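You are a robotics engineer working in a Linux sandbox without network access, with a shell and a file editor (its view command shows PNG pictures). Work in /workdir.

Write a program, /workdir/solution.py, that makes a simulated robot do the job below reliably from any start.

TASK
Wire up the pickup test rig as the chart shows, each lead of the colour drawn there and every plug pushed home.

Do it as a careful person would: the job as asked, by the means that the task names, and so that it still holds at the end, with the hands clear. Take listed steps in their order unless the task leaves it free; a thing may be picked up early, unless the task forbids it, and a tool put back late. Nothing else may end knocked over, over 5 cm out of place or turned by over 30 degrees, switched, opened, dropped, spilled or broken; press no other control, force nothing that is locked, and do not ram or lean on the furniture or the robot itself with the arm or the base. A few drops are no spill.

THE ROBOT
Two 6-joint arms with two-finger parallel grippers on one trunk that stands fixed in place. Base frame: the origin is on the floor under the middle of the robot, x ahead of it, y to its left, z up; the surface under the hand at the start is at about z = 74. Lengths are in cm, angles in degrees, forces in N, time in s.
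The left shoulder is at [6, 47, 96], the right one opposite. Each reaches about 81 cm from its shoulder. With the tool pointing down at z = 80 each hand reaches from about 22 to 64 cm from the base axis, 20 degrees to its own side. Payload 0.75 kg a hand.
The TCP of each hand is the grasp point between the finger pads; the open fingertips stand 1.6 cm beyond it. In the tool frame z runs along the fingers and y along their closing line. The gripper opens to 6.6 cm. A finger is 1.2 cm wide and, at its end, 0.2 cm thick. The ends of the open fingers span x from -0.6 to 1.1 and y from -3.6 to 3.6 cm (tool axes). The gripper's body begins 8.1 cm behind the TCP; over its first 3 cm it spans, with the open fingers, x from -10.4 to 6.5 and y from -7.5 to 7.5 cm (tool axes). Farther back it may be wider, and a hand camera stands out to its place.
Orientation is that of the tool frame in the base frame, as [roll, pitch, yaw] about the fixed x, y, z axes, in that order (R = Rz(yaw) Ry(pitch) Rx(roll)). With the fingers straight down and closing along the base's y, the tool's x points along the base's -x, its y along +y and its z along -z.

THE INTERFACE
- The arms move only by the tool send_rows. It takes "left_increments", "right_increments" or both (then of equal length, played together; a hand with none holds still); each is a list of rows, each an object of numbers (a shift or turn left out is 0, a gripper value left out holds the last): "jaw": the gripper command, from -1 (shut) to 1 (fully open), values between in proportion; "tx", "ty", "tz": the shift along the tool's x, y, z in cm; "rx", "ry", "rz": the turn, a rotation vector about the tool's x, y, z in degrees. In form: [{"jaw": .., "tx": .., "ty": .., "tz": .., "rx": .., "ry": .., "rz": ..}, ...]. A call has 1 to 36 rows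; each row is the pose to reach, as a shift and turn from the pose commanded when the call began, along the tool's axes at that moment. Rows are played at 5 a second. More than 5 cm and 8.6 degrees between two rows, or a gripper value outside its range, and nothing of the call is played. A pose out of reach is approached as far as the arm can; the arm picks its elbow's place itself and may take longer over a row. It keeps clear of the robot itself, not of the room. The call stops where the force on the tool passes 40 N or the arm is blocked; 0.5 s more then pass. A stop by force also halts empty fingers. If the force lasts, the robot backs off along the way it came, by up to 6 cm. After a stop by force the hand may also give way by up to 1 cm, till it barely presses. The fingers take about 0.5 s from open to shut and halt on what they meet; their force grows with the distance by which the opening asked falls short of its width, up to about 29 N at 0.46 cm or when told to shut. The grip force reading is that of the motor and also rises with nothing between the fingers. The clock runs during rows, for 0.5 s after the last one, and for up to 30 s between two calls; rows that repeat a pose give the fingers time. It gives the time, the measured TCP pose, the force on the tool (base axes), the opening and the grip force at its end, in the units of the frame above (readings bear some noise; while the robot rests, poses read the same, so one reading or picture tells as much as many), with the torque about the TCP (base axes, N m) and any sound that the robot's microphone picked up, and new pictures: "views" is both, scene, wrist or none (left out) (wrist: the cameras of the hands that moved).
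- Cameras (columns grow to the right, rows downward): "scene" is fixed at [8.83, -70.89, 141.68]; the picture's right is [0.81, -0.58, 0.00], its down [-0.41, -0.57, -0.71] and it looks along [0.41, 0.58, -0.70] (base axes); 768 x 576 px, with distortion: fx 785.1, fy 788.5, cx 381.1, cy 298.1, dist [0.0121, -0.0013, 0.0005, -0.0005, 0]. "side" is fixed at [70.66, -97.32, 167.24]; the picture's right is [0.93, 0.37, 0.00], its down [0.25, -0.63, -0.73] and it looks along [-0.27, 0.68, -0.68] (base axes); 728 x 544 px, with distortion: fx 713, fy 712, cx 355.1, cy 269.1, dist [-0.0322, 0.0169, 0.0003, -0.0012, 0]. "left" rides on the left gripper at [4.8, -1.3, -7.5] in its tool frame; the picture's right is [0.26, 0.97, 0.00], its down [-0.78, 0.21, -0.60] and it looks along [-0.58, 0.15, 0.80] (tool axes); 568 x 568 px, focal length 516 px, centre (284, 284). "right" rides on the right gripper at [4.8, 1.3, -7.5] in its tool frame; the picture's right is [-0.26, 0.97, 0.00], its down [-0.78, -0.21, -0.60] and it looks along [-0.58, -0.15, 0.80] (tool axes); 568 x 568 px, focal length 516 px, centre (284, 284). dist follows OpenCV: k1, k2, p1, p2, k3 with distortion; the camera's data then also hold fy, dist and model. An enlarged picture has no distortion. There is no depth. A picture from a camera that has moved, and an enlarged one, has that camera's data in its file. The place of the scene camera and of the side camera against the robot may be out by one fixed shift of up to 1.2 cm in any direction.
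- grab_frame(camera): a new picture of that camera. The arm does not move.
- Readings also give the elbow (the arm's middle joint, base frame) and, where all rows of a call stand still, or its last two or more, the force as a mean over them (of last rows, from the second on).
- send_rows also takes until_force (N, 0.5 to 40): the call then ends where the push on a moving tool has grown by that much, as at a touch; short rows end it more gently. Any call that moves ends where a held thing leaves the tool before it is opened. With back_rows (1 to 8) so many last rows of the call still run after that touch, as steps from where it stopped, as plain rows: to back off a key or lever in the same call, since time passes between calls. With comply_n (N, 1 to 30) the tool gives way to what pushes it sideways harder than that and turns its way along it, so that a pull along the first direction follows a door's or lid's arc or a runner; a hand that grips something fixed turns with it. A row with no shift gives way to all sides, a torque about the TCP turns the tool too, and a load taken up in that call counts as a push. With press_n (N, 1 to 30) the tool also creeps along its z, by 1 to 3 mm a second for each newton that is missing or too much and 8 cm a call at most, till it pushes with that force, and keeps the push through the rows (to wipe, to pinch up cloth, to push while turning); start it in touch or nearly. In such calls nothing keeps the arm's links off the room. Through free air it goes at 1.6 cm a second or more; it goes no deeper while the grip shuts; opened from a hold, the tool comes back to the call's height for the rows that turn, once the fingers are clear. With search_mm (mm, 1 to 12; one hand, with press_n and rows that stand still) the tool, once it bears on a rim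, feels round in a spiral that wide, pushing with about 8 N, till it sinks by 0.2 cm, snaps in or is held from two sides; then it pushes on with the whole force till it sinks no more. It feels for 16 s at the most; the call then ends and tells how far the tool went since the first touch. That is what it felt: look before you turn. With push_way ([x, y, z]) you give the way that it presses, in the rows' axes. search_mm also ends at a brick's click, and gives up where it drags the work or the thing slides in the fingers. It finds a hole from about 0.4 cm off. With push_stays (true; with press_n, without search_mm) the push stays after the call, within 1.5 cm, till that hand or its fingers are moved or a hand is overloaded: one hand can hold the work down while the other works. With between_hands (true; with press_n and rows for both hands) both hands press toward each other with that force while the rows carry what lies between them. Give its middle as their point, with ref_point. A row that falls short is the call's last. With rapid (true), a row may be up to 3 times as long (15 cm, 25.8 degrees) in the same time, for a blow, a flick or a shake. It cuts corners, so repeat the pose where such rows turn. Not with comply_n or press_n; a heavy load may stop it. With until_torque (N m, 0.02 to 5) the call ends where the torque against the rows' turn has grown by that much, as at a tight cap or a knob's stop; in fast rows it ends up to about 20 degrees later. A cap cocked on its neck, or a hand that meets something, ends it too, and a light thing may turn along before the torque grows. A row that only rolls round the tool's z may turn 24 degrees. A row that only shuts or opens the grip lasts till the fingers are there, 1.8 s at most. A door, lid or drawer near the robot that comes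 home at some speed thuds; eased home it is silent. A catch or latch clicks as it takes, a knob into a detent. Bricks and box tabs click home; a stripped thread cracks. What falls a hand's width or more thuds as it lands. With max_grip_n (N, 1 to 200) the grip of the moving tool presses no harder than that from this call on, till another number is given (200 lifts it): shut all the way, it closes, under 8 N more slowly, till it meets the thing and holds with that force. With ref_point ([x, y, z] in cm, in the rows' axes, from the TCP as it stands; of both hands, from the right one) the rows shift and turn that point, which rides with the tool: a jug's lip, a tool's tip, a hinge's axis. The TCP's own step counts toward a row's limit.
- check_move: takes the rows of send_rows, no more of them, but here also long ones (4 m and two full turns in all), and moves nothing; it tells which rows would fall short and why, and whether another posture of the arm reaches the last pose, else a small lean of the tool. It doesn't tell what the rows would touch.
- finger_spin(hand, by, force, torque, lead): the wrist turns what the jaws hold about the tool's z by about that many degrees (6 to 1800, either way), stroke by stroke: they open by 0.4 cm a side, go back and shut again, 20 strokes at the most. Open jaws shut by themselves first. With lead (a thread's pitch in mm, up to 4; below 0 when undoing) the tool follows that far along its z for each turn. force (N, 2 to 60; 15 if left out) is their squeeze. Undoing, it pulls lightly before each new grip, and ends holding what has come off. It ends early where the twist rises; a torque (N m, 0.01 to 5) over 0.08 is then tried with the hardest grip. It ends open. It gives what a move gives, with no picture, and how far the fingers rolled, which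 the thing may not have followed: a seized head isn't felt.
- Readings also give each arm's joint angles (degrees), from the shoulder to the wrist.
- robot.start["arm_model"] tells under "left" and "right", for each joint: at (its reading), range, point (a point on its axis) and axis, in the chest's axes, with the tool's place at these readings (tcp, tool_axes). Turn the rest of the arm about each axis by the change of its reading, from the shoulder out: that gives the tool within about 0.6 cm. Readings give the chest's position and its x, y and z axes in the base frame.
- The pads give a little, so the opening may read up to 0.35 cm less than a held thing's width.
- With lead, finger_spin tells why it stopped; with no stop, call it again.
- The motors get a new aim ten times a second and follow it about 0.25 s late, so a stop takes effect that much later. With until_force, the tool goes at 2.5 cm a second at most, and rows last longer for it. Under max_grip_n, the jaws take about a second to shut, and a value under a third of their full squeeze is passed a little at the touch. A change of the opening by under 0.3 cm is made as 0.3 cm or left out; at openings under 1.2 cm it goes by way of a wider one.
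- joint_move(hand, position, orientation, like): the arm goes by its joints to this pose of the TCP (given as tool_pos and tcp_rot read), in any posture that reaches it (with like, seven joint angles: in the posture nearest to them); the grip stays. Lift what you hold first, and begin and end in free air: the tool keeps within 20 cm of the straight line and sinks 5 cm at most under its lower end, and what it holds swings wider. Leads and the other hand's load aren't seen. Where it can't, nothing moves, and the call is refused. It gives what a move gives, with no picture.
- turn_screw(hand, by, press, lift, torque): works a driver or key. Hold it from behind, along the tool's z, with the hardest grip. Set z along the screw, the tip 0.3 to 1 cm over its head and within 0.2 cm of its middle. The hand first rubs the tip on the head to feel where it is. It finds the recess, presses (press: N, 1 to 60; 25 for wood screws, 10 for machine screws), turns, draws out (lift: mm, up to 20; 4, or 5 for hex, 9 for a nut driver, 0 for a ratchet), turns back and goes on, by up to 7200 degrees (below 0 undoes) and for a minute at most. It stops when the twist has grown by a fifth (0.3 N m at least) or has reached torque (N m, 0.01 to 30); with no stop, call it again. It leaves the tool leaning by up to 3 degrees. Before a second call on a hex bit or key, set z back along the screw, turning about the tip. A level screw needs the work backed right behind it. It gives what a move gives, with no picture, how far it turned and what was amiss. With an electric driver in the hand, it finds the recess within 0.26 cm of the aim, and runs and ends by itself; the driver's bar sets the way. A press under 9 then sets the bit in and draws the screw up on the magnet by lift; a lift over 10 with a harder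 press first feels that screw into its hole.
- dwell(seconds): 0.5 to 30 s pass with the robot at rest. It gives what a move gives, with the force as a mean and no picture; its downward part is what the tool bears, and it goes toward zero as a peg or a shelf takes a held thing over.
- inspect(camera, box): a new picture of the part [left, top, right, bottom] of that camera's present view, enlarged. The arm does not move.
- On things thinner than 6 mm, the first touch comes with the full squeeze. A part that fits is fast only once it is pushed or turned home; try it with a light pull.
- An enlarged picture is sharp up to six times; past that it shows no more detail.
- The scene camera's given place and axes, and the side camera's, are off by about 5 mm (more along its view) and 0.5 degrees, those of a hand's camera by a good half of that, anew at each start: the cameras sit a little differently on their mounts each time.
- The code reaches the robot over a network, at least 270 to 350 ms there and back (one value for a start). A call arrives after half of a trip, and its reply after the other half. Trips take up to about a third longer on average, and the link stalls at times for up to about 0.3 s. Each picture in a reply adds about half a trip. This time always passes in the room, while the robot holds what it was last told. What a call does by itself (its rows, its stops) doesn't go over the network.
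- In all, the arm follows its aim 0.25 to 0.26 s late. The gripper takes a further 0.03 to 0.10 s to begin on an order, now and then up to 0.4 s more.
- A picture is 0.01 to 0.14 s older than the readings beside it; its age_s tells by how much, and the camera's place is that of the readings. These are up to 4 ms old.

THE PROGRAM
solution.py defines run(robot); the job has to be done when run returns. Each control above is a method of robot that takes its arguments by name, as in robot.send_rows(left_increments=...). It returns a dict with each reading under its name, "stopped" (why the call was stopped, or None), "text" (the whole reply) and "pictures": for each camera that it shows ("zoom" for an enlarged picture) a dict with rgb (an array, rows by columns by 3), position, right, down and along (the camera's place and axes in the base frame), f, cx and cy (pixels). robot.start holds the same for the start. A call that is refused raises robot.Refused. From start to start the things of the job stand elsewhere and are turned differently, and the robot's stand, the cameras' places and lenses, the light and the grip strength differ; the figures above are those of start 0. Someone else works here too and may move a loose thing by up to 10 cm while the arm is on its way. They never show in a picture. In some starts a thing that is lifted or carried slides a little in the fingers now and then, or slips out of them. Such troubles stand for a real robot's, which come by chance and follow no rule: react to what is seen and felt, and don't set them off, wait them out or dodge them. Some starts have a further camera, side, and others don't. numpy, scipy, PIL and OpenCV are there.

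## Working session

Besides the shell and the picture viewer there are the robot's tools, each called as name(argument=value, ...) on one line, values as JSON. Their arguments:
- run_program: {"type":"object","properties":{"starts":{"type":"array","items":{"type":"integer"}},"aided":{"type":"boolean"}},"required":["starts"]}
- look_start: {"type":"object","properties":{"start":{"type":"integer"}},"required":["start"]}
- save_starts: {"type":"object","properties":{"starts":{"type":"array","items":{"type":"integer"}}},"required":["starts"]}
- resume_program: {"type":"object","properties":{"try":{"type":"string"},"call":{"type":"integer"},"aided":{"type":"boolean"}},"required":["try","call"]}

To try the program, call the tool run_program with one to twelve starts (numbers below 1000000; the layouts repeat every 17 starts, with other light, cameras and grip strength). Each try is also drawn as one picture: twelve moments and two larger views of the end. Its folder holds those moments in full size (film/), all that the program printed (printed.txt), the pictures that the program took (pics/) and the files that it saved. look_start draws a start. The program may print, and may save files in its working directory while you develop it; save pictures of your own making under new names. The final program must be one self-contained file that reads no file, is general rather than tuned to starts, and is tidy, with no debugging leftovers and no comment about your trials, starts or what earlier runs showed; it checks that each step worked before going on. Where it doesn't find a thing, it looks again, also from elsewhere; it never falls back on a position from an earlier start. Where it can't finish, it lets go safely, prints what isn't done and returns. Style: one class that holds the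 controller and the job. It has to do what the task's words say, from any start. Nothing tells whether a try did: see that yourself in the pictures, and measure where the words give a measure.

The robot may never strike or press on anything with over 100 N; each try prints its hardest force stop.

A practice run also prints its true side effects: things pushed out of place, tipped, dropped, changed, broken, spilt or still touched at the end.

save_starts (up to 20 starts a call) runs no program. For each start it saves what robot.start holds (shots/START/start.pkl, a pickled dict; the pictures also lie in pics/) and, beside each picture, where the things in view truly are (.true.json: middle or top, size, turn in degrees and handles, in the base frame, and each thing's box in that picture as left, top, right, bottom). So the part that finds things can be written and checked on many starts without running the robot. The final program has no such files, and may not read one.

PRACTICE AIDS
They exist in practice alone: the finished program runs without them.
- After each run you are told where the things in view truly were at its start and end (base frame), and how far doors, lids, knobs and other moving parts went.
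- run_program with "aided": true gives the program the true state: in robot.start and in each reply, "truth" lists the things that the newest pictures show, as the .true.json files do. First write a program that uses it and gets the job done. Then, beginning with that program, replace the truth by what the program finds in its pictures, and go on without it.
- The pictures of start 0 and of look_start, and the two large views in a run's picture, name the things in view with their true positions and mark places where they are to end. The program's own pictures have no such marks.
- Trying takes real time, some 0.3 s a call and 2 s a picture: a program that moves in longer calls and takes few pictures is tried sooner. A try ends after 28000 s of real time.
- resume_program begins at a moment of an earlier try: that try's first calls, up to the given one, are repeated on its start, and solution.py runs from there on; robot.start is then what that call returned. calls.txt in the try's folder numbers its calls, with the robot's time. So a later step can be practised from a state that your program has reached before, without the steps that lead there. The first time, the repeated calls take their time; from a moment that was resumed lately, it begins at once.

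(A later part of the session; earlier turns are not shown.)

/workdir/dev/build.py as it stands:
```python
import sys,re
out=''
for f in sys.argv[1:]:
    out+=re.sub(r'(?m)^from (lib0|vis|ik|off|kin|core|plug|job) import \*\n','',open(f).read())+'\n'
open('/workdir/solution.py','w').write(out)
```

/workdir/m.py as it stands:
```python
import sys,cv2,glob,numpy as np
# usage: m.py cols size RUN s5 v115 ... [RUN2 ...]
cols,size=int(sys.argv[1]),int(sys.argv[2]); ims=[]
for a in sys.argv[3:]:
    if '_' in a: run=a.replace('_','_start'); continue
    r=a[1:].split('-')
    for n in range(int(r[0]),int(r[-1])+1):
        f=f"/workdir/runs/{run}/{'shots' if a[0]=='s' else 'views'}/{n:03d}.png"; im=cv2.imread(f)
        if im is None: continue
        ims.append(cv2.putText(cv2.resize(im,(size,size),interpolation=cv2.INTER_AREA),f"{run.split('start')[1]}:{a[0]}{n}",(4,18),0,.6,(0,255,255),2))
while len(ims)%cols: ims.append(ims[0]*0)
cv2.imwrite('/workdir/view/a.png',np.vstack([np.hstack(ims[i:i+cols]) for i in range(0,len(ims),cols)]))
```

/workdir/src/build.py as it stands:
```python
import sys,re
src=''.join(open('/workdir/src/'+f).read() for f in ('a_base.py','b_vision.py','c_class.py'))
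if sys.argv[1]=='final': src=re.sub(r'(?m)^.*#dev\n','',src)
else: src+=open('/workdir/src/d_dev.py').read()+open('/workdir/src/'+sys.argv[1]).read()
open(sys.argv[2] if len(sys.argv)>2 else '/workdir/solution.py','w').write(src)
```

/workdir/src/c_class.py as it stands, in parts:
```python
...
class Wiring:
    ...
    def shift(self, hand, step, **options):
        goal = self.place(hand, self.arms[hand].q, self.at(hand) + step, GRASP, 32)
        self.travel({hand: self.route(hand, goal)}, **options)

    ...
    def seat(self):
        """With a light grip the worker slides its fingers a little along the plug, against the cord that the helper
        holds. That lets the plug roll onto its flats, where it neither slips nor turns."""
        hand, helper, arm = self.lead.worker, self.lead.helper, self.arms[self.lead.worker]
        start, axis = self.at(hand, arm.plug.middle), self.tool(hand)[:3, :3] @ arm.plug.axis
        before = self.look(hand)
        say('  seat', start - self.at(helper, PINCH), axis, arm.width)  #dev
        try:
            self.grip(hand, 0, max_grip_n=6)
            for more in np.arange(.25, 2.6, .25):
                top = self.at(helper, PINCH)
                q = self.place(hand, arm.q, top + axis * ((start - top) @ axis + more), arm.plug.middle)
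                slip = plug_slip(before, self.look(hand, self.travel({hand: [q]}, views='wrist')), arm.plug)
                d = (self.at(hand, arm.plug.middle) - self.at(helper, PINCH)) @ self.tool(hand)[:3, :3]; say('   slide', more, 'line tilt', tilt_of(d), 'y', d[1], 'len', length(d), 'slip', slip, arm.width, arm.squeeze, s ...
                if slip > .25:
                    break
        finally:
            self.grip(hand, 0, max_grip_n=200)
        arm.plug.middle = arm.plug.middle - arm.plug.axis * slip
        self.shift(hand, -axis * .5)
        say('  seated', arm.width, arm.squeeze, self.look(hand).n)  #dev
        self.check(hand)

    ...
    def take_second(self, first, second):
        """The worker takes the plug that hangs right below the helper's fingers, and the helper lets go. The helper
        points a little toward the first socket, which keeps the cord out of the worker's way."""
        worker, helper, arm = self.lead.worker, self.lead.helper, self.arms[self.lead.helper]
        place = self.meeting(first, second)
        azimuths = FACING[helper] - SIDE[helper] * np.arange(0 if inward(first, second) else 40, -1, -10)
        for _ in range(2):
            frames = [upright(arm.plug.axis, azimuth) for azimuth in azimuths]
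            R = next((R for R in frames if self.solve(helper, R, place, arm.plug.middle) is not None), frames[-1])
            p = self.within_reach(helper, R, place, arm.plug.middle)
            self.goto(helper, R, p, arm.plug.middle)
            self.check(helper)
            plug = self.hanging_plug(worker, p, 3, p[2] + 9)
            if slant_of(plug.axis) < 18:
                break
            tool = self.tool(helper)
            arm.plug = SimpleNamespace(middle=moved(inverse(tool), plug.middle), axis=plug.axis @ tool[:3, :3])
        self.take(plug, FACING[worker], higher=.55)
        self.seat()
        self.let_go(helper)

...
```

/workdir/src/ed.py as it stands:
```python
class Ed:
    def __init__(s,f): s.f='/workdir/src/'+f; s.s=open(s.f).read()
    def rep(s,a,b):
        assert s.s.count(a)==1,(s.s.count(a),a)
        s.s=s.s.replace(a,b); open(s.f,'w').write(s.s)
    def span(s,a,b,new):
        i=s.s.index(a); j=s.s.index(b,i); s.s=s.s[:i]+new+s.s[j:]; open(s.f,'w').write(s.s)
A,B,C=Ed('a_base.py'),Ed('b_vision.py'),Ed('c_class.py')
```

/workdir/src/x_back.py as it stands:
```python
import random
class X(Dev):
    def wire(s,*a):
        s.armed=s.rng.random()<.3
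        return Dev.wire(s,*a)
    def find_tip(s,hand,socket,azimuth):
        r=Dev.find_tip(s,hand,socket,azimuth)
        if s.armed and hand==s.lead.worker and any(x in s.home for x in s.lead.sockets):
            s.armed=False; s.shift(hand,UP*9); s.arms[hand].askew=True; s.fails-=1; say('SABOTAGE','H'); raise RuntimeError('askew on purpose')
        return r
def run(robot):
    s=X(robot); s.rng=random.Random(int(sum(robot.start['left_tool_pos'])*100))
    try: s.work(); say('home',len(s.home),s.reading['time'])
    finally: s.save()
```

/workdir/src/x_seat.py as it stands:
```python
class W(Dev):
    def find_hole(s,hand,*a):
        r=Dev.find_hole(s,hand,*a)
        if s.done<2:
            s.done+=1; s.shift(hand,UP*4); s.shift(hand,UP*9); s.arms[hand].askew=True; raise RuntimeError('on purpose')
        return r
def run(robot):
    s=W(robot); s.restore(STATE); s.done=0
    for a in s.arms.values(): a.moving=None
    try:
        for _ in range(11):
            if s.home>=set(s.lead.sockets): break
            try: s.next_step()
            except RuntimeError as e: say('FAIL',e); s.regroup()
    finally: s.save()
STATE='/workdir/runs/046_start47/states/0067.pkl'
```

resume_program(try="046_start47", call=67, aided=true)

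```text
start 47: the program ran to its end; ended at 605 s after 181 calls; force stops 0; side effects: none; picture: runs/048_start47/film.png
truly, at the start (base frame, cm): blue lead middle [62.6, 37.2, 74.3]; blue plug middle [62.2, 27.6, 74.6], turned 121.0 degrees; blue plug middle [58.3, 28.7, 74.6], turned 32.0 degrees; yellow lead middle [52.2, 34.5, 74.3]; yellow plug middle [54.4, 25.2, 74.6], turned 116.0 degrees; yellow plug middle [50.4, 25.1, 74.6], turned 124.0 degrees; red lead middle [40.9, 39.1, 74.3]; red plug middle [45.7, 31.2, 74.6], turned 152.0 degrees; red plug middle [41.9, 29.8, 74.6], turned 59.0 degrees; black lead middle [34.1, 37.4, 74.3]; black plug middle [34.6, 27.8, 74.6], turned 133.0 degrees; black plug middle [30.7, 28.5, 74.6], turned 128.0 degrees; green lead middle [55.0, -31.0, 74.3]; green plug middle [56.6, -21.6, 74.6], turned 50.0 degrees; green plug middle [52.6, -21.8, 74.6], turned 138.0 degrees; black lead middle [47.7, -30.0, 74.3]
truly, at the end (base frame, cm): blue lead middle [62.6, 37.2, 74.3]; blue plug middle [62.2, 27.6, 74.6], turned 121.0 degrees; blue plug middle [58.3, 28.7, 74.6], turned 32.0 degrees; yellow lead middle [51.5, 0.8, 87.6]; yellow plug middle [46.1, 2.3, 79.3], turned 94.0 degrees; yellow plug middle [56.7, 3.5, 79.3], turned 103.0 degrees; red lead middle [40.9, 39.1, 74.3]; red plug middle [45.7, 31.2, 74.6], turned 152.0 degrees; red plug middle [41.9, 29.8, 74.6], turned 59.0 degrees; black lead middle [34.1, 37.4, 74.3]; black plug middle [34.6, 27.8, 74.6], turned 133.0 degrees; black plug middle [30.7, 28.5, 74.6], turned 128.0 degrees; green lead middle [55.0, -31.0, 74.3]; green plug middle [56.6, -21.6, 74.6], turned 50.0 degrees; green plug middle [52.6, -21.8, 74.6],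 turned 138.0 degrees; black lead middle [47.7, -30.0, 74.3]
```

```bash
cd /workdir; cut -c1-170 runs/048*/say.txt | grep -v "press\|approach\|carried"; python3 m.py 4 400 048_47 v4 v10-16
```

```text
 step yellow ['middle pickup'] [] None cord call 69 t 231.5
  hanging [2, 3] [([-0.47, -0.52, -0.42], [-0.07, -0.1, -0.99], 0.71)]
  take -30 1.1 4
  seat [-0.29 -0.93 -7.04] [-0.07 -0.1 -0.99] 1.1
   slide 0.25 line tilt 49.83 y 0.01 len 7.18 slip 0.01 1.16 7.7 0.7 6
   slide 0.5 line tilt 49.75 y 0.13 len 7.19 slip 0.01 1.15 7.7 2.3 7
   slide 0.75 line tilt 49.93 y 0.13 len 7.30 slip 0.03 1.15 7.6 6.3 8
   slide 1.0 line tilt 50.19 y 0.17 len 7.41 slip 0.09 1.15 7.6 6.8 9
   slide 1.25 line tilt 49.77 y 0.31 len 7.49 slip 0.16 1.14 8.2 6.6 10
   slide 1.5 line tilt 51.44 y 0.21 len 8.30 slip 0.55 1.17 4.8 4.2 11
  seated 1.09 30.5 12
 step yellow ['middle pickup'] [] plug None call 92 t 278.8
  in hand 15 [-0.42 0.11 0.57] was [0.11 -0. 1.01] tilt 56.80 50.37 0.71
  ref 16 stroke err [0.12 -0.1 -0.1 ] hole [0.31 -0.1 -0.1 ] seen [-0.04 -0.07 0. ]
   slip 0.0
  try [0. 0.] got [-0.08 0.02 -0.36]
   slip 0.0 17
FAIL on purpose
 step yellow ['middle pickup'] [] plug None call 108 t 315.3
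  pinch [50.39 3.12 97.32] kink 0.0 azimuth 70 [0.89 -0.04 5.58]
  shot 1
 step yellow ['middle pickup'] [] None cord call 121 t 341.2
  hanging [22, 23] [([0.72, -0.57, -0.05], [-0.07, -0.05, -1. ], 0.73)]
  take -30 1.11 24
  seat [-0.14 -0.61 -5.69] [-0.07 -0.05 -1. ] 1.11
   slide 0.25 line tilt 48.62 y 0.09 len 5.88 slip 0.01 1.17 7.0 1.6 26
   slide 0.5 line tilt 49.82 y 0.14 len 5.93 slip 0.03 1.16 7.8 4.5 27
   slide 0.75 line tilt 49.98 y 0.15 len 5.92 slip 0.03 1.15 7.6 5.5 28
   slide 1.0 line tilt 48.57 y 0.29 len 6.09 slip 0.12 1.16 7.5 5.0 29
   slide 1.25 line tilt 49.85 y 0.19 len 6.34 slip 0.37 1.17 8.0 6.6 30
  seated 1.08 30.2 31
 step yellow ['middle pickup'] [] plug None call 143 t 384.1
  in hand 34 [0.17 0.15 1.07] was [0.17 0. 1.07] tilt 57.37 49.66 0.71
  in hand 37 [0.16 0.15 1.07] was [0.17 0.15 1.07] tilt 58.15 57.37 0.75
  ref 38 stroke err [0.21 -0.13 -0.13] hole [0.41 -0.11 -0.13] seen [0.03 -0.06 0. ]
   slip 0.03
  try [0. 0.] got [0. 0.04 -0.33]
   slip 0.0 39
FAIL on purpose
 step yellow ['middle pickup'] [] plug None call 164 t 432.9
  pinch [50.08 2.89 97.29] kink 0.0 azimuth 70 [0.65 -0.18 5.65]
  shot 2
 step yellow ['middle pickup'] [] None cord call 177 t 459.6
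  hanging [44, 45] [([0.63, -0.46, 0.86], [-0.1, -0.09, -0.99], 0.75)]
  take -30 1.24 46
  take 15 1.1 47
  seat [-0.83 -0.77 -6.56] [-0.1 -0.09 -0.99] 1.1
   slide 0.25 line tilt 49.73 y 0.06 len 6.72 slip 0.0 1.16 7.8 1.9 49
   slide 0.5 line tilt 48.82 y -0.07 len 6.73 slip 0.0 1.16 7.6 4.0 50
   slide 0.75 line tilt 48.56 y 0.06 len 6.86 slip 0.0 1.16 7.5 6.7 51
   slide 1.0 line tilt 47.74 y 0.09 len 6.93 slip 0.01 1.16 8.1 7.1 52
   slide 1.25 line tilt 48.33 y 0.12 len 7.02 slip 0.09 1.16 7.2 8.0 53
   slide 1.5 line tilt 48.41 y 0.09 len 7.79 slip 0.27 1.16 5.5 5.2 54
  seated 1.08 29.7 55
 step yellow ['middle pickup'] [] plug None call 209 t 517.3
  in hand 58 [-0.3 0.1 0.75] was [0.17 0. 1.15] tilt 51.08 49.71 0.75
  ref 59 stroke err [0.13 -0.08 -0.11] hole [0.24 -0.12 -0.11] seen [0. -0.08 0. ]
   slip 0.0
  try [0. 0.] got [-0.06 0.04 -0.41]
   slip 0.0 60
   shift 0 62
  corner 0.14
  sleeve 3.55 0.42 63
   TEXT ['heard: snap']
```

View /workdir/view/a.png

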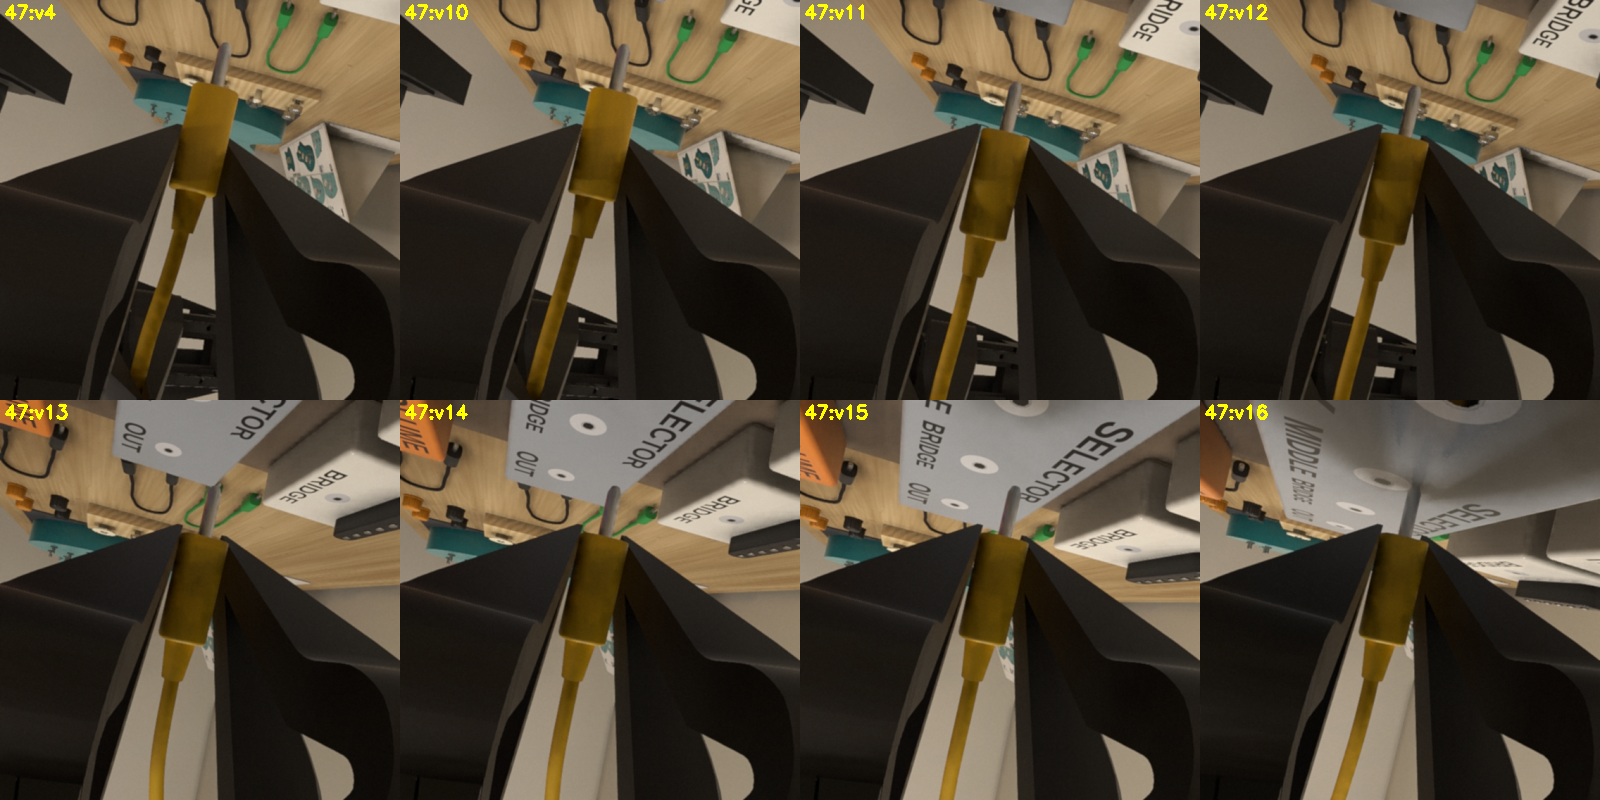

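```bash
cd /workdir; grep "in hand\|  ref" runs/046_start47/say.txt | head -4 | cut -c1-130; grep "in hand\|  ref" runs/045_start47/say.txt | head -4 | cut -c1-130; cd src; python3 - <<'E'
from ed import *
C.rep("max_grip_n=6)","max_grip_n=LIGHT)")
C.rep("if slip > .25:","if slip > .15:")
C.rep("for more in np.arange(.25, 2.6, .25):","for more in np.arange(.3, 2.6, .2):")
E
cat >> x_seat.py <<'E'
LIGHT=3
E
sed -i 's/if s.done<2:/if s.done<3:/; s/range(11)/range(14)/' x_seat.py; python3 build.py x_seat.py
```

```text
  in hand 30 [0.26 0.01 1.14] was [0.36 0. 1.22] tilt 51.13 50.45 0.71
  ref 31 stroke err [0.06 0.07 -0.1 ] hole [-0.08 -0.1 -0.1 ] seen [-0.08 -0.05 0. ]
  in hand 41 [0.29 0.12 1.17] was [0.2 -0. 1.1] tilt 52.32 50.10 0.73
  ref 42 stroke err [0.21 -0.09 -0.2 ] hole [0.39 -0.16 -0.2 ] seen [0.04 -0.12 0. ]
  in hand 30 [0.27 0.01 1.14] was [0.37 -0. 1.22] tilt 53.04 50.38 0.71
  ref 31 stroke err [0.03 -0.09 -0.06] hole [-0.05 -0.09 -0.06] seen [0.03 -0.07 0. ]
  in hand 39 [0.02 0.11 1.11] was [-0.07 0. 1.04] tilt 52.23 49.83 0.75
  ref 40 stroke err [0.12 0.11 -0.2 ] hole [0.46 -0.12 -0.2 ] seen [0.07 -0.04 0. ]
```

resume_program(try="046_start47", call=67, aided=true)

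```text
start 47: the program ran to its end; ended at 618 s after 183 calls; force stops 0; side effects: none; picture: runs/049_start47/film.png
truly, at the start (base frame, cm): blue lead middle [62.6, 37.2, 74.3]; blue plug middle [62.2, 27.6, 74.6], turned 121.0 degrees; blue plug middle [58.3, 28.7, 74.6], turned 32.0 degrees; yellow lead middle [52.2, 34.5, 74.3]; yellow plug middle [54.4, 25.2, 74.6], turned 116.0 degrees; yellow plug middle [50.4, 25.1, 74.6], turned 124.0 degrees; red lead middle [40.9, 39.1, 74.3]; red plug middle [45.7, 31.2, 74.6], turned 152.0 degrees; red plug middle [41.9, 29.8, 74.6], turned 59.0 degrees; black lead middle [34.1, 37.4, 74.3]; black plug middle [34.6, 27.8, 74.6], turned 133.0 degrees; black plug middle [30.7, 28.5, 74.6], turned 128.0 degrees; green lead middle [55.0, -31.0, 74.3]; green plug middle [56.6, -21.6, 74.6], turned 50.0 degrees; green plug middle [52.6, -21.8, 74.6], turned 138.0 degrees; black lead middle [47.7, -30.0, 74.3]
truly, at the end (base frame, cm): blue lead middle [62.6, 37.2, 74.3]; blue plug middle [62.2, 27.6, 74.6], turned 121.0 degrees; blue plug middle [58.3, 28.7, 74.6], turned 32.0 degrees; yellow lead middle [51.6, 0.8, 87.6]; yellow plug middle [46.1, 2.3, 79.3], turned 96.0 degrees; yellow plug middle [56.7, 3.5, 79.3], turned 103.0 degrees; red lead middle [40.9, 39.1, 74.3]; red plug middle [45.7, 31.2, 74.6], turned 152.0 degrees; red plug middle [41.9, 29.8, 74.6], turned 59.0 degrees; black lead middle [34.1, 37.4, 74.3]; black plug middle [34.6, 27.8, 74.6], turned 133.0 degrees; black plug middle [30.7, 28.5, 74.6], turned 128.0 degrees; green lead middle [55.0, -31.0, 74.3]; green plug middle [56.6, -21.6, 74.6], turned 50.0 degrees; green plug middle [52.6, -21.8, 74.6],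 turned 138.0 degrees; black lead middle [47.7, -30.0, 74.3]
```

```bash
cd /workdir; cut -c1-170 runs/049*/say.txt | grep -v "press\|approach\|carried\|step\|shot"
```

```text
  hanging [2, 3] [([-0.46, -0.6, -0.45], [-0.07, -0.09, -0.99], 0.72)]
  take -30 1.15 4
  seat [-0.32 -0.94 -7.07] [-0.07 -0.09 -0.99] 1.15
   slide 0.3 line tilt 49.41 y 0.05 len 7.22 slip 0.03 1.25 4.0 0.2 6
   slide 0.5 line tilt 49.69 y 0.22 len 7.21 slip 0.03 1.25 3.5 2.6 7
   slide 0.7 line tilt 50.12 y 0.11 len 7.71 slip 0.18 1.21 2.6 2.1 8
  seated 1.11 30.5 9
  in hand 12 [-0.07 0.13 0.96] was [0.24 -0. 1.23] tilt 56.24 49.99 0.71
  ref 13 stroke err [0.11 -0.27 -0.17] hole [0.48 -0.13 -0.17] seen [0.03 -0.09 0. ]
   slip 0.01
  try [0. 0.] got [-0.01 -0.01 -0.24]
   slip 0.0 14
FAIL on purpose
  pinch [50.17 3.17 97.27] kink 0.0 azimuth 70 [0.7 0.02 5.58]
  hanging [19, 20] [([0.93, -0.36, 0.1 ], [0.01, -0.07, -1. ], 0.73)]
  take -30 1.1 21
  seat [0.06 -0.39 -5.91] [-0. -0.06 -1. ] 1.1
   slide 0.3 line tilt 49.45 y 0.07 len 6.00 slip 0.0 1.17 4.9 2.2 23
   slide 0.5 line tilt 49.93 y -0.06 len 6.23 slip 0.24 1.18 3.4 2.6 24
  seated 1.09 30.4 25
  in hand 28 [0.38 0.14 1.2 ] was [0.31 0. 1.14] tilt 54.35 49.82 0.73
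  ref 29 stroke err [0.07 0.08 -0.21] hole [0.46 -0.11 -0.21] seen [-0.01 -0.05 0. ]
   slip 0.01
  try [0. 0.] got [0.08 0.02 -0.42]
   slip 0.01 30
FAIL on purpose
  pinch [50.38 2.81 97.39] kink 0.0 azimuth 70 [0.82 -0.22 5.65]
  hanging [35, 36] [([0.67, -0.44, -0.15], [-0.03, -0.02, -1. ], 0.74)]
  take -30 1.11 37
  seat [-0.16 -0.37 -5.65] [-0.03 -0.02 -1. ] 1.11
   slide 0.3 line tilt 48.75 y 0.05 len 5.82 slip 0.0 1.18 5.2 1.0 39
   slide 0.5 line tilt 50.20 y -0.00 len 6.13 slip 0.42 1.18 2.6 1.9 40
  seated 1.09 30.0 41
  in hand 44 [0.27 0.14 1.06] was [0.22 0. 1.02] tilt 54.65 49.93 0.73
  ref 45 stroke err [0.2 -0.09 -0.15] hole [0.36 -0.13 -0.15] seen [0. -0.08 0. ]
   slip 0.01
  try [0. 0.] got [0.05 0.03 -0.34]
   slip 0.0 46
FAIL on purpose
  pinch [50.26 3.05 97.38] kink 0.0 azimuth 70 [0.72 -0.06 5.7 ]
  hanging [51, 52] [([0.34, -0.48, -0.1 ], [-0.08, -0.05, -1. ], 0.74)]
  take -30 1.15 53
  seat [-0.48 -0.52 -5.81] [-0.08 -0.05 -1. ] 1.15
   slide 0.3 line tilt 48.86 y 0.10 len 5.91 slip 0.0 1.23 5.4 5.3 55
   slide 0.5 line tilt 49.72 y 0.13 len 6.32 slip 0.55 1.21 2.0 2.9 56
  seated 1.09 29.8 57
  in hand 60 [0.13 0.14 1.08] was [0.08 0. 1.04] tilt 54.80 49.92 0.74
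  ref 61 stroke err [0.04 -0.13 -0.17] hole [0.41 -0.13 -0.17] seen [-0.04 -0.07 0. ]
   slip 0.03
  try [0. 0.] got [-0.01 0.04 -0.4 ]
   slip 0.01 62
   shift 0 64
   TEXT ['heard: snap']
  corner 0.35
```

```bash
cd /workdir/src; python3 - <<'E'
from ed import *
C.rep("max_grip_n=LIGHT)","max_grip_n=3)")
C.rep("for more in np.arange(.3, 2.6, .2):","for more in np.arange(.3, 1.4, .2):")
C.rep('''        arm.plug.middle = arm.plug.middle - arm.plug.axis * slip
        self.shift(hand, -axis * .5)
''','''        arm.plug.middle = arm.plug.middle - arm.plug.axis * slip
''')
C.rep("higher=.55)","higher=.65)")
E
sed -i 's/random()<.3/random()<.14/' x_back.py; python3 build.py x_back.py
```

```text
(no output)
```

run_program(starts=[35,38,45,46,47,48,49,50,53,58,59,68], aided=true)

```text
start 35: the program ran to its end; ended at 1747 s after 638 calls; force stops 0; side effects: none; picture: runs/050_start35/film.png
truly, at the start (base frame, cm): blue lead middle [57.3, 31.0, 74.3]; blue plug middle [56.3, 21.5, 74.6], turned 118.0 degrees; blue plug middle [52.5, 22.7, 74.6], turned 29.0 degrees; yellow lead middle [43.5, 31.1, 74.3]; yellow plug middle [47.7, 22.5, 74.6], turned 104.0 degrees; yellow plug middle [43.9, 21.6, 74.6], turned 75.0 degrees; red lead middle [40.2, 35.1, 74.4]; red plug middle [40.1, 26.0, 74.6], turned -171.0 degrees; red plug middle [36.0, 26.6, 74.6], turned 161.0 degrees; black lead middle [26.1, 33.8, 74.3]; black plug middle [27.6, 24.3, 74.6], turned 135.0 degrees; black plug middle [23.6, 24.5, 74.6], turned 117.0 degrees; green lead middle [52.3, -34.1, 74.3]; green plug middle [53.3, -24.6, 74.6], turned 54.0 degrees; green plug middle [49.3, -25.0, 74.6], turned 141.0 degrees; black lead middle [39.6, -37.0, 74.3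]
truly, at the end (base frame, cm): blue lead middle [47.6, 3.2, 86.8]; blue plug middle [41.1, 2.1, 79.3], turned 93.0 degrees; blue plug middle [51.7, 9.5, 79.3], turned 105.0 degrees; yellow lead middle [46.8, -5.4, 86.8]; yellow plug middle [41.1, -2.7, 79.3], turned 90.0 degrees; yellow plug middle [51.7, -1.5, 79.3], turned 103.0 degrees; red lead middle [35.7, 9.9, 87.8]; red plug middle [30.3, 12.0, 79.6], turned 100.0 degrees; red plug middle [41.1, 11.0, 79.5], turned 105.0 degrees; black lead middle [28.0, 5.6, 86.9]; black plug middle [30.3, 0.9, 79.3], turned 87.0 degrees; black plug middle [30.3, 7.1, 79.3], turned 96.0 degrees; green lead middle [47.0, -7.6, 87.2]; green plug middle [41.1, -7.5, 79.3], turned 82.0 degrees; green plug middle [51.7, -12.5, 79.3], turned 74.0 degrees; black lead middle [28.1, -8.7, 86.9]

start 38: the program ran to its end; ended at 1696 s after 651 calls; force stops 0; side effects: none; picture: runs/050_start38/film.png
truly, at the start (base frame, cm): blue lead middle [54.0, 39.6, 74.3]; blue plug middle [55.3, 30.2, 74.6], turned 132.0 degrees; blue plug middle [51.3, 30.5, 74.6], turned 43.0 degrees; yellow lead middle [44.7, 37.1, 74.3]; yellow plug middle [47.8, 28.1, 74.6], turned 121.0 degrees; yellow plug middle [43.8, 27.6, 74.6], turned 130.0 degrees; red lead middle [35.0, 34.1, 74.3]; red plug middle [38.1, 25.3, 74.6], turned 148.0 degrees; red plug middle [34.1, 24.8, 74.6], turned 143.0 degrees; black lead middle [24.2, 33.9, 74.3]; black plug middle [27.6, 24.9, 74.6], turned 147.0 degrees; black plug middle [23.7, 24.3, 74.6], turned 128.0 degrees; green lead middle [52.7, -28.3, 74.3]; green plug middle [52.7, -18.8, 74.6], turned 60.0 degrees; green plug middle [48.8, -19.6, 74.6], turned 147.0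 degrees; black lead middle [46.7, -28.6, 74.3]
truly, at the end (base frame, cm): blue lead middle [47.7, 8.3, 86.8]; blue plug middle [41.1, 7.1, 79.3], turned 103.0 degrees; blue plug middle [51.7, 14.5, 79.3], turned 110.0 degrees; yellow lead middle [46.9, -0.2, 87.1]; yellow plug middle [41.1, 2.3, 79.3], turned 102.0 degrees; yellow plug middle [51.7, 3.5, 79.3], turned 112.0 degrees; red lead middle [35.7, 14.7, 87.8]; red plug middle [30.3, 16.9, 79.5], turned 101.0 degrees; red plug middle [41.1, 16.0, 79.5], turned 105.0 degrees; black lead middle [28.5, 10.6, 87.3]; black plug middle [30.3, 5.9, 79.3], turned 85.0 degrees; black plug middle [30.3, 12.1, 79.3], turned 96.0 degrees; green lead middle [47.0, -2.8, 87.4]; green plug middle [41.1, -2.5, 79.3], turned 78.0 degrees; green plug middle [51.7, -7.5, 79.3], turned 71.0 degrees; black lead middle [28.2, -3.6, 87.0]

start 45: the program ran to its end; ended at 1890 s after 711 calls; force stops 0; side effects: none; picture: runs/050_start45/film.png
truly, at the start (base frame, cm): blue lead middle [72.2, 29.6, 74.3]; blue plug middle [68.4, 20.8, 74.6], turned 101.0 degrees; blue plug middle [65.2, 23.1, 74.6], turned 12.0 degrees; yellow lead middle [56.2, 34.8, 74.3]; yellow plug middle [59.7, 25.9, 74.6], turned 124.0 degrees; yellow plug middle [55.8, 25.3, 74.6], turned 132.0 degrees; red lead middle [46.7, 33.2, 74.3]; red plug middle [51.3, 25.2, 74.6], turned 158.0 degrees; red plug middle [47.5, 23.9, 74.6], turned 154.0 degrees; black lead middle [39.2, 31.1, 74.3]; black plug middle [38.8, 21.6, 74.6], turned 124.0 degrees; black plug middle [34.9, 22.6, 74.6], turned 107.0 degrees; green lead middle [65.3, -37.2, 74.3]; green plug middle [62.7, -28.0, 74.6], turned 76.0 degrees; green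 plug middle [59.2, -29.9, 74.6], turned 163.0 degrees; black lead middle [53.2, -33.7, 74.3]
truly, at the end (base frame, cm): blue lead middle [57.7, 3.1, 86.7]; blue plug middle [51.1, 2.1, 79.3], turned 105.0 degrees; blue plug middle [61.7, 9.5, 79.3], turned 109.0 degrees; yellow lead middle [56.7, -3.8, 87.9]; yellow plug middle [51.1, -2.7, 79.3], turned 101.0 degrees; yellow plug middle [61.7, -1.5, 79.3], turned 127.0 degrees; red lead middle [45.5, 9.7, 87.8]; red plug middle [40.3, 11.9, 79.5], turned 103.0 degrees; red plug middle [51.1, 11.0, 79.5], turned 111.0 degrees; black lead middle [37.6, 5.4, 86.8]; black plug middle [40.3, 0.9, 79.3], turned 95.0 degrees; black plug middle [40.3, 7.1, 79.3], turned 100.0 degrees; green lead middle [57.0, -7.4, 87.1]; green plug middle [51.1, -7.5, 79.3], turned 75.0 degrees; green plug middle [61.7, -12.5, 79.3], turned 74.0 degrees; black lead middle [38.2, -9.8, 85.4]
black lead: askew on purpose

start 46: the program ran to its end; ended at 1782 s after 655 calls; force stops 0; side effects: none; picture: runs/050_start46/film.png
truly, at the start (base frame, cm): blue lead middle [73.4, 41.3, 74.3]; blue plug middle [70.4, 32.3, 74.6], turned 105.0 degrees; blue plug middle [66.9, 34.3, 74.6], turned 16.0 degrees; yellow lead middle [61.4, 42.2, 74.3]; yellow plug middle [58.7, 33.0, 74.6], turned 86.0 degrees; yellow plug middle [55.2, 34.9, 74.6], turned 95.0 degrees; red lead middle [46.8, 44.3, 74.3]; red plug middle [50.2, 35.6, 74.6], turned 149.0 degrees; red plug middle [46.2, 35.0, 74.6], turned 145.0 degrees; black lead middle [35.1, 44.6, 74.3]; black plug middle [38.3, 35.6, 74.6], turned 146.0 degrees; black plug middle [34.4, 35.0, 74.6], turned 127.0 degrees; green lead middle [59.3, -29.1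, 74.3]; green plug middle [63.0, -20.3, 74.6], turned 37.0 degrees; green plug middle [59.1, -19.6, 74.6], turned 124.0 degrees; black lead middle [50.6, -24.2, 74.3]
truly, at the end (base frame, cm): blue lead middle [57.7, 13.1, 86.8]; blue plug middle [51.1, 12.1, 79.3], turned 107.0 degrees; blue plug middle [61.7, 19.5, 79.3], turned 108.0 degrees; yellow lead middle [56.9, 4.8, 87.1]; yellow plug middle [51.1, 7.3, 79.3], turned 103.0 degrees; yellow plug middle [61.7, 8.5, 79.3], turned 110.0 degrees; red lead middle [45.6, 19.9, 87.9]; red plug middle [40.3, 22.0, 79.5], turned 105.0 degrees; red plug middle [51.1, 21.1, 79.6], turned 109.0 degrees; black lead middle [38.9, 14.9, 87.9]; black plug middle [40.3, 10.9, 79.3], turned 103.0 degrees; black plug middle [40.3, 17.1, 79.3], turned 109.0 degrees; green lead middle [57.1, 2.4, 87.2]; green plug middle [51.1, 2.5, 79.3], turned 79.0 degrees; green plug middle [61.7, -2.5, 79.3], turned 71.0 degrees; black lead middle [38.0, 1.5, 86.8]

start 47: the program ran to its end; ended at 1805 s after 686 calls; force stops 0; side effects: none; picture: runs/050_start47/film.png
truly, at the start (base frame, cm): blue lead middle [62.6, 37.2, 74.3]; blue plug middle [62.2, 27.6, 74.6], turned 121.0 degrees; blue plug middle [58.3, 28.7, 74.6], turned 32.0 degrees; yellow lead middle [52.2, 34.5, 74.3]; yellow plug middle [54.4, 25.2, 74.6], turned 116.0 degrees; yellow plug middle [50.4, 25.1, 74.6], turned 124.0 degrees; red lead middle [40.9, 39.1, 74.3]; red plug middle [45.7, 31.2, 74.6], turned 152.0 degrees; red plug middle [41.9, 29.8, 74.6], turned 59.0 degrees; black lead middle [34.1, 37.4, 74.3]; black plug middle [34.6, 27.8, 74.6], turned 133.0 degrees; black plug middle [30.7, 28.5, 74.6], turned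 128.0 degrees; green lead middle [55.0, -31.0, 74.3]; green plug middle [56.6, -21.6, 74.6], turned 50.0 degrees; green plug middle [52.6, -21.8, 74.6], turned 138.0 degrees; black lead middle [47.7, -30.0, 74.3]
truly, at the end (base frame, cm): blue lead middle [52.7, 8.2, 86.8]; blue plug middle [46.1, 7.1, 79.3], turned 100.0 degrees; blue plug middle [56.7, 14.5, 79.3], turned 107.0 degrees; yellow lead middle [51.8, -0.1, 87.1]; yellow plug middle [46.1, 2.3, 79.3], turned 97.0 degrees; yellow plug middle [56.7, 3.5, 79.3], turned 103.0 degrees; red lead middle [40.6, 14.8, 87.8]; red plug middle [35.3, 16.9, 79.5], turned 108.0 degrees; red plug middle [46.1, 16.0, 79.5], turned 105.0 degrees; black lead middle [33.1, 10.3, 87.2]; black plug middle [35.3, 5.9, 79.3], turned 90.0 degrees; black plug middle [35.3, 12.1, 79.3], turned 104.0 degrees; green lead middle [52.0, -2.8, 87.4]; green plug middle [46.1, -2.5, 79.3], turned 80.0 degrees; green plug middle [56.7, -7.5, 79.3], turned 70.0 degrees; black lead middle [33.4, -4.9, 85.2]

start 48: the program ran to its end; ended at 677 s after 261 calls; force stops 0; side effects: tr middle lead b is still touched; tr middle lead is still touched; picture: runs/050_start48/film.png
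truly, at the start (base frame, cm): blue lead middle [59.1, 29.5, 74.3]; blue plug middle [58.8, 20.0, 74.6], turned 122.0 degrees; blue plug middle [54.9, 20.9, 74.6], turned 33.0 degrees; yellow lead middle [44.6, 33.9, 74.3]; yellow plug middle [46.7, 24.6, 74.6], turned 115.0 degrees; yellow plug middle [42.7, 24.5, 74.6], turned 124.0 degrees; red lead middle [34.6, 34.7, 74.4]; red plug middle [38.8, 26.0, 74.6], turned 26.0 degrees; red plug middle [34.9, 26.0, 74.6], turned 36.0 degrees; black lead middle [30.0, 34.4, 74.4]; black plug middle [31.3, 25.4, 74.6], turned -104.0 degrees; black plug middle [27.6, 24.8, 74.6], turned 153.0 degrees; green lead middle [51.4, -38.6, 74.3]; green plug middle [53.8, -29.4, 74.6], turned 46.0 degrees; green plug middle [49.8, -29.3, 74.6], turned 133.0 degrees; black lead middle [35.4, -33.2, 74.3]
truly, at the end (base frame, cm): blue lead middle [59.1, 29.5, 74.3]; blue plug middle [58.8, 20.0, 74.6], turned 122.0 degrees; blue plug middle [54.9, 20.9, 74.6], turned 33.0 degrees; yellow lead middle [52.9, -7.4, 97.4]; yellow plug middle [49.2, -10.7, 90.1], turned 122.0 degrees; yellow plug middle [51.8, -1.5, 90.6], turned 103.0 degrees; red lead middle [34.6, 34.7, 74.4]; red plug middle [38.8, 26.0, 74.6], turned 26.0 degrees; red plug middle [34.9, 26.0, 74.6], turned 36.0 degrees; black lead middle [30.0, 34.4, 74.4]; black plug middle [31.3, 25.4, 74.6], turned -104.0 degrees; black plug middle [27.6, 24.8, 74.6], turned 153.0 degrees; green lead middle [51.4, -38.6, 74.3]; green plug middle [53.8, -29.4, 74.6], turned 46.0 degrees; green plug middle [49.8, -29.3, 74.6], turned 133.0 degrees; black lead middle [35.4, -33.2, 74.3]
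yellow lead: the plug does not go into selector middle
yellow lead: the right hand does not have the cord
yellow lead: the right hand does not have the cord
yellow lead: the right hand does not have the cord
yellow lead: the plug has turned in the fingers

start 49: the program ran to its end; ended at 2202 s after 887 calls; force stops 0; side effects: none; picture: runs/050_start49/film.png
truly, at the start (base frame, cm): blue lead middle [63.3, 40.7, 74.3]; blue plug middle [68.6, 32.8, 74.6], turned 158.0 degrees; blue plug middle [64.9, 31.3, 74.6], turned 69.0 degrees; yellow lead middle [54.4, 41.6, 74.3]; yellow plug middle [57.0, 32.4, 74.6], turned 121.0 degrees; yellow plug middle [53.0, 32.2, 74.6], turned 128.0 degrees; red lead middle [47.7, 40.9, 74.3]; red plug middle [48.5, 31.7, 74.6], turned 133.0 degrees; red plug middle [44.6, 32.1, 74.6], turned 129.0 degrees; black lead middle [36.3, 42.6, 74.3]; black plug middle [37.7, 33.1, 74.6], turned 134.0 degrees; black plug middle [33.7, 33.4, 74.6], turned 116.0 degrees; green lead middle [61.4, -26.0, 74.3]; green plug middle [65.0, -17.2, 74.6], turned 38.0 degrees; green plug middle [61.0, -16.5, 74.6], turned 126.0 degrees; black lead middle [47.6, -22.5, 74.4]
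truly, at the end (base frame, cm): blue lead middle [57.2, 13.4, 87.0]; blue plug middle [51.1, 12.1, 79.3], turned 111.0 degrees; blue plug middle [61.7, 19.5, 79.3], turned 104.0 degrees; yellow lead middle [56.9, 5.0, 87.1]; yellow plug middle [51.1, 7.3, 79.3], turned 109.0 degrees; yellow plug middle [61.7, 8.5, 79.3], turned 107.0 degrees; red lead middle [45.8, 19.8, 87.9]; red plug middle [40.4, 21.9, 79.5], turned 108.0 degrees; red plug middle [51.1, 21.0, 79.5], turned 107.0 degrees; black lead middle [38.1, 16.9, 85.1]; black plug middle [40.3, 10.9, 79.3], turned 99.0 degrees; black plug middle [40.3, 17.1, 79.3], turned 17.0 degrees; green lead middle [57.0, 2.2, 87.4]; green plug middle [51.1, 2.5, 79.3], turned 78.0 degrees; green plug middle [61.7, -2.5, 79.3], turned 71.0 degrees; black lead middle [38.8, -0.3, 84.6]
yellow lead: askew on purpose
blue lead: askew on purpose
red lead: the plug has turned in the fingers

start 50: the program ran to its end; ended at 2060 s after 780 calls; force stops 0; side effects: none; picture: runs/050_start50/film.png
truly, at the start (base frame, cm): blue lead middle [63.9, 37.6, 74.3]; blue plug middle [63.1, 28.1, 74.6], turned 119.0 degrees; blue plug middle [59.3, 29.2, 74.6], turned 30.0 degrees; yellow lead middle [52.7, 35.7, 74.3]; yellow plug middle [54.4, 26.3, 74.6], turned 113.0 degrees; yellow plug middle [50.4, 26.4, 74.6], turned 122.0 degrees; red lead middle [44.6, 35.5, 74.3]; red plug middle [46.1, 26.3, 74.6], turned 137.0 degrees; red plug middle [42.1, 26.5, 74.6], turned 133.0 degrees; black lead middle [31.0, 39.2, 74.3]; black plug middle [34.3, 30.2, 74.6], turned 147.0 degrees; black plug middle [30.3, 29.6, 74.6], turned 128.0 degrees; green lead middle [51.8, -35.8, 75.3]; green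 plug middle [56.5, -27.6, 74.6], turned -178.0 degrees; green plug middle [53.1, -27.3, 74.7], turned 83.0 degrees; black lead middle [44.7, -29.3, 74.3]
truly, at the end (base frame, cm): blue lead middle [52.5, 8.3, 87.0]; blue plug middle [46.1, 7.1, 79.3], turned 105.0 degrees; blue plug middle [56.7, 14.5, 79.3], turned 110.0 degrees; yellow lead middle [51.9, 0.4, 87.5]; yellow plug middle [46.1, 2.3, 79.3], turned 99.0 degrees; yellow plug middle [56.7, 3.5, 79.3], turned 108.0 degrees; red lead middle [40.9, 14.8, 87.9]; red plug middle [35.3, 16.9, 79.5], turned 108.0 degrees; red plug middle [46.1, 16.0, 79.5], turned 112.0 degrees; black lead middle [33.1, 10.4, 87.2]; black plug middle [35.3, 5.9, 79.3], turned 96.0 degrees; black plug middle [35.3, 12.1, 79.3], turned 102.0 degrees; green lead middle [49.2, -4.8, 82.9]; green plug middle [56.7, -7.5, 79.3], turned -106.0 degrees; green plug middle [46.1, -2.5, 79.3], turned 77.0 degrees; black lead middle [34.0, -5.3, 84.9]
green lead: the right hand does not have the plug
green lead: askew on purpose
black lead: askew on purpose

start 53: the program ran to its end; ended at 1804 s after 674 calls; force stops 0; side effects: none; picture: runs/050_start53/film.png
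truly, at the start (base frame, cm): blue lead middle [68.8, 31.9, 74.3]; blue plug middle [71.6, 22.8, 74.6], turned 141.0 degrees; blue plug middle [67.7, 22.4, 74.6], turned 52.0 degrees; yellow lead middle [55.7, 32.7, 74.3]; yellow plug middle [56.8, 22.7, 74.6], turned 35.0 degrees; yellow plug middle [52.3, 24.2, 74.6], turned 132.0 degrees; red lead middle [48.3, 30.3, 74.3]; red plug middle [49.7, 21.4, 74.6], turned 144.0 degrees; red plug middle [45.6, 21.1, 74.6], turned 31.0 degrees; black lead middle [34.4, 31.6, 74.3]; black plug middle [36.9, 22.4, 74.6], turned 142.0 degrees; black plug middle [33.0, 22.1, 74.6], turned 123.0 degrees; green lead middle [61.7, -37.1, 74.3]; green plug middle [62.3, -27.6, 74.6], turned 56.0 degrees; green plug middle [58.4, -28.2, 74.6], turned 144.0 degrees; black lead middle [50.8, -34.9, 74.3]
truly, at the end (base frame, cm): blue lead middle [57.6, 3.3, 86.9]; blue plug middle [51.1, 2.1, 79.3], turned 106.0 degrees; blue plug middle [61.7, 9.5, 79.3], turned 110.0 degrees; yellow lead middle [56.7, 0.8, 86.4]; yellow plug middle [61.7, -1.5, 79.3], turned -20.0 degrees; yellow plug middle [51.1, -2.7, 79.3], turned 108.0 degrees; red lead middle [45.6, 9.8, 87.8]; red plug middle [40.3, 11.9, 79.5], turned 99.0 degrees; red plug middle [51.0, 11.1, 79.6], turned 111.0 degrees; black lead middle [38.2, 5.4, 87.2]; black plug middle [40.3, 0.9, 79.3], turned 96.0 degrees; black plug middle [40.3, 7.1, 79.3], turned 101.0 degrees; green lead middle [57.0, -7.4, 87.1]; green plug middle [51.1, -7.5, 79.3], turned 72.0 degrees; green plug middle [61.7, -12.5, 79.3], turned 73.0 degrees; black lead middle [39.3, -7.9, 87.9]
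blue lead: askew on purpose

start 58: the program ran to its end; ended at 1742 s after 707 calls; force stops 2, the hardest at 40 N; side effects: tr tone lead b is still touched; tr tone lead is still touched; picture: runs/050_start58/film.png
truly, at the start (base frame, cm): blue lead middle [67.1, 43.4, 74.3]; blue plug middle [70.0, 34.3, 74.6], turned 142.0 degrees; blue plug middle [66.1, 33.9, 74.6], turned 53.0 degrees; yellow lead middle [54.4, 39.9, 74.3]; yellow plug middle [58.9, 31.5, 74.6], turned 150.0 degrees; yellow plug middle [55.0, 30.3, 74.6], turned 156.0 degrees; red lead middle [51.8, 42.2, 74.5]; red plug middle [50.7, 32.9, 74.6], turned -174.0 degrees; red plug middle [47.0, 34.4, 74.6], turned 159.0 degrees; black lead middle [35.5, 44.9, 74.3]; black plug middle [41.4, 37.4, 74.6], turned 164.0 degrees; black plug middle [37.8, 35.6, 74.6], turned 145.0 degrees; green lead middle [68.1, -22.8, 74.3]; green plug middle [67.9, -13.3, 74.6], turned 61.0 degrees; green plug middle [64.1, -14.2, 74.6], turned 148.0 degrees; black lead middle [61.4, -23.9, 74.3]
truly, at the end (base frame, cm): blue lead middle [56.8, 13.0, 86.5]; blue plug middle [51.1, 12.1, 79.3], turned 108.0 degrees; blue plug middle [61.7, 19.5, 79.3], turned 108.0 degrees; yellow lead middle [57.1, 4.9, 87.1]; yellow plug middle [51.1, 7.3, 79.4], turned 104.0 degrees; yellow plug middle [61.7, 8.5, 79.3], turned 109.0 degrees; red lead middle [50.2, 42.6, 75.8]; red plug middle [49.7, 33.3, 74.8], turned 178.0 degrees; red plug middle [46.1, 34.7, 74.6], turned 160.0 degrees; black lead middle [41.0, 13.5, 88.7]; black plug middle [40.3, 10.9, 79.6], turned 104.0 degrees; black plug middle [40.3, 17.1, 79.5], turned 113.0 degrees; green lead middle [57.3, 2.3, 87.2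]; green plug middle [51.1, 2.5, 79.3], turned 73.0 degrees; green plug middle [61.7, -2.5, 79.3], turned 65.0 degrees; black lead middle [61.1, -24.1, 74.3]
green lead: stopped in row 2 (right hand): the held thing left the tool; the commanded pose is now the measured one
black lead: the plug has turned in the fingers
black lead: the plug has turned in the fingers
black lead: stopped in row 7 (left hand): the force on the tool passed its limit at 40 N (the readings are from after the stop); the commanded pose is now the measured one
black lead: stopped in row 2 (right hand): the held thing left the tool; the commanded pose is now the measured one

start 59: the program ran to its end; ended at 1847 s after 714 calls; force stops 0; side effects: none; picture: runs/050_start59/film.png
truly, at the start (base frame, cm): blue lead middle [56.1, 32.7, 74.3]; blue plug middle [56.0, 23.2, 74.6], turned 123.0 degrees; blue plug middle [52.1, 24.0, 74.6], turned 34.0 degrees; yellow lead middle [45.4, 34.1, 74.3]; yellow plug middle [47.1, 24.7, 74.6], turned 112.0 degrees; yellow plug middle [43.1, 24.8, 74.6], turned 121.0 degrees; red lead middle [36.0, 30.4, 74.3]; red plug middle [38.8, 21.6, 74.6], turned 145.0 degrees; red plug middle [34.8, 21.2, 74.6], turned 141.0 degrees; black lead middle [25.4, 33.2, 74.3]; black plug middle [28.8, 24.3, 74.6], turned 147.0 degrees; black plug middle [24.9, 23.7, 74.6], turned 128.0 degrees; green lead middle [58.6, -32.2, 74.3]; green plug middle [55.0, -23.4, 74.6], turned 82.0 degrees; green plug middle [51.7, -25.6, 74.6], turned 170.0 degrees; black lead middle [45.3, -33.5, 74.3]
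truly, at the end (base frame, cm): blue lead middle [47.6, 3.1, 86.8]; blue plug middle [41.1, 2.1, 79.3], turned 92.0 degrees; blue plug middle [51.7, 9.5, 79.3], turned 104.0 degrees; yellow lead middle [46.8, -5.2, 86.9]; yellow plug middle [41.1, -2.7, 79.3], turned 89.0 degrees; yellow plug middle [51.7, -1.5, 79.3], turned 102.0 degrees; red lead middle [35.7, 9.8, 87.8]; red plug middle [30.3, 12.0, 79.5], turned 98.0 degrees; red plug middle [41.1, 11.0, 79.5], turned 104.0 degrees; black lead middle [27.9, 5.9, 86.6]; black plug middle [30.3, 0.9, 79.3], turned 86.0 degrees; black plug middle [30.3, 7.1, 79.3], turned 90.0 degrees; green lead middle [46.9, -7.5, 87.2]; green plug middle [41.1, -7.5, 79.3], turned 78.0 degrees; green plug middle [51.7, -12.5, 79.3], turned 74.0 degrees; black lead middle [28.4, -8.7, 87.0]
blue lead: askew on purpose
black lead: askew on purpose

start 68: the program ran to its end; ended at 1784 s after 654 calls; force stops 0; side effects: none; picture: runs/050_start68/film.png
truly, at the start (base frame, cm): blue lead middle [56.1, 25.7, 74.3]; blue plug middle [57.3, 16.3, 74.6], turned 131.0 degrees; blue plug middle [53.3, 16.6, 74.6], turned 42.0 degrees; yellow lead middle [49.8, 27.4, 74.3]; yellow plug middle [48.3, 18.0, 74.6], turned 95.0 degrees; yellow plug middle [44.5, 19.4, 74.6], turned 102.0 degrees; red lead middle [38.0, 26.2, 74.3]; red plug middle [38.4, 16.9, 74.6], turned 130.0 degrees; red plug middle [34.5, 17.6, 74.6], turned 126.0 degrees; black lead middle [24.3, 25.5, 74.3]; black plug middle [26.7, 16.2, 74.6], turned 141.0 degrees; black plug middle [22.7, 16.1, 74.6], turned 122.0 degrees; green lead middle [58.6, -40.0, 74.3]; green plug middle [54.9, -31.2, 74.6], turned 82.0 degrees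; green plug middle [51.7, -33.5, 74.6], turned 170.0 degrees; black lead middle [44.2, -41.9, 74.3]
truly, at the end (base frame, cm): blue lead middle [47.5, -1.7, 86.9]; blue plug middle [41.1, -2.8, 79.3], turned 100.0 degrees; blue plug middle [51.7, 4.5, 79.3], turned 107.0 degrees; yellow lead middle [46.8, -10.1, 87.1]; yellow plug middle [41.1, -7.7, 79.3], turned 93.0 degrees; yellow plug middle [51.7, -6.5, 79.3], turned 105.0 degrees; red lead middle [35.4, 4.5, 87.6]; red plug middle [30.3, 7.0, 79.5], turned 91.0 degrees; red plug middle [41.1, 6.0, 79.5], turned 100.0 degrees; black lead middle [28.1, 0.6, 87.0]; black plug middle [30.3, -4.1, 79.3], turned 86.0 degrees; black plug middle [30.3, 2.1, 79.3], turned 88.0 degrees; green lead middle [46.8, -12.8, 87.4]; green plug middle [41.1, -12.5, 79.3], turned 73.0 degrees; green plug middle [51.7, -17.5, 79.3], turned 69.0 degrees; black lead middle [35.6, -17.5, 87.8]
```

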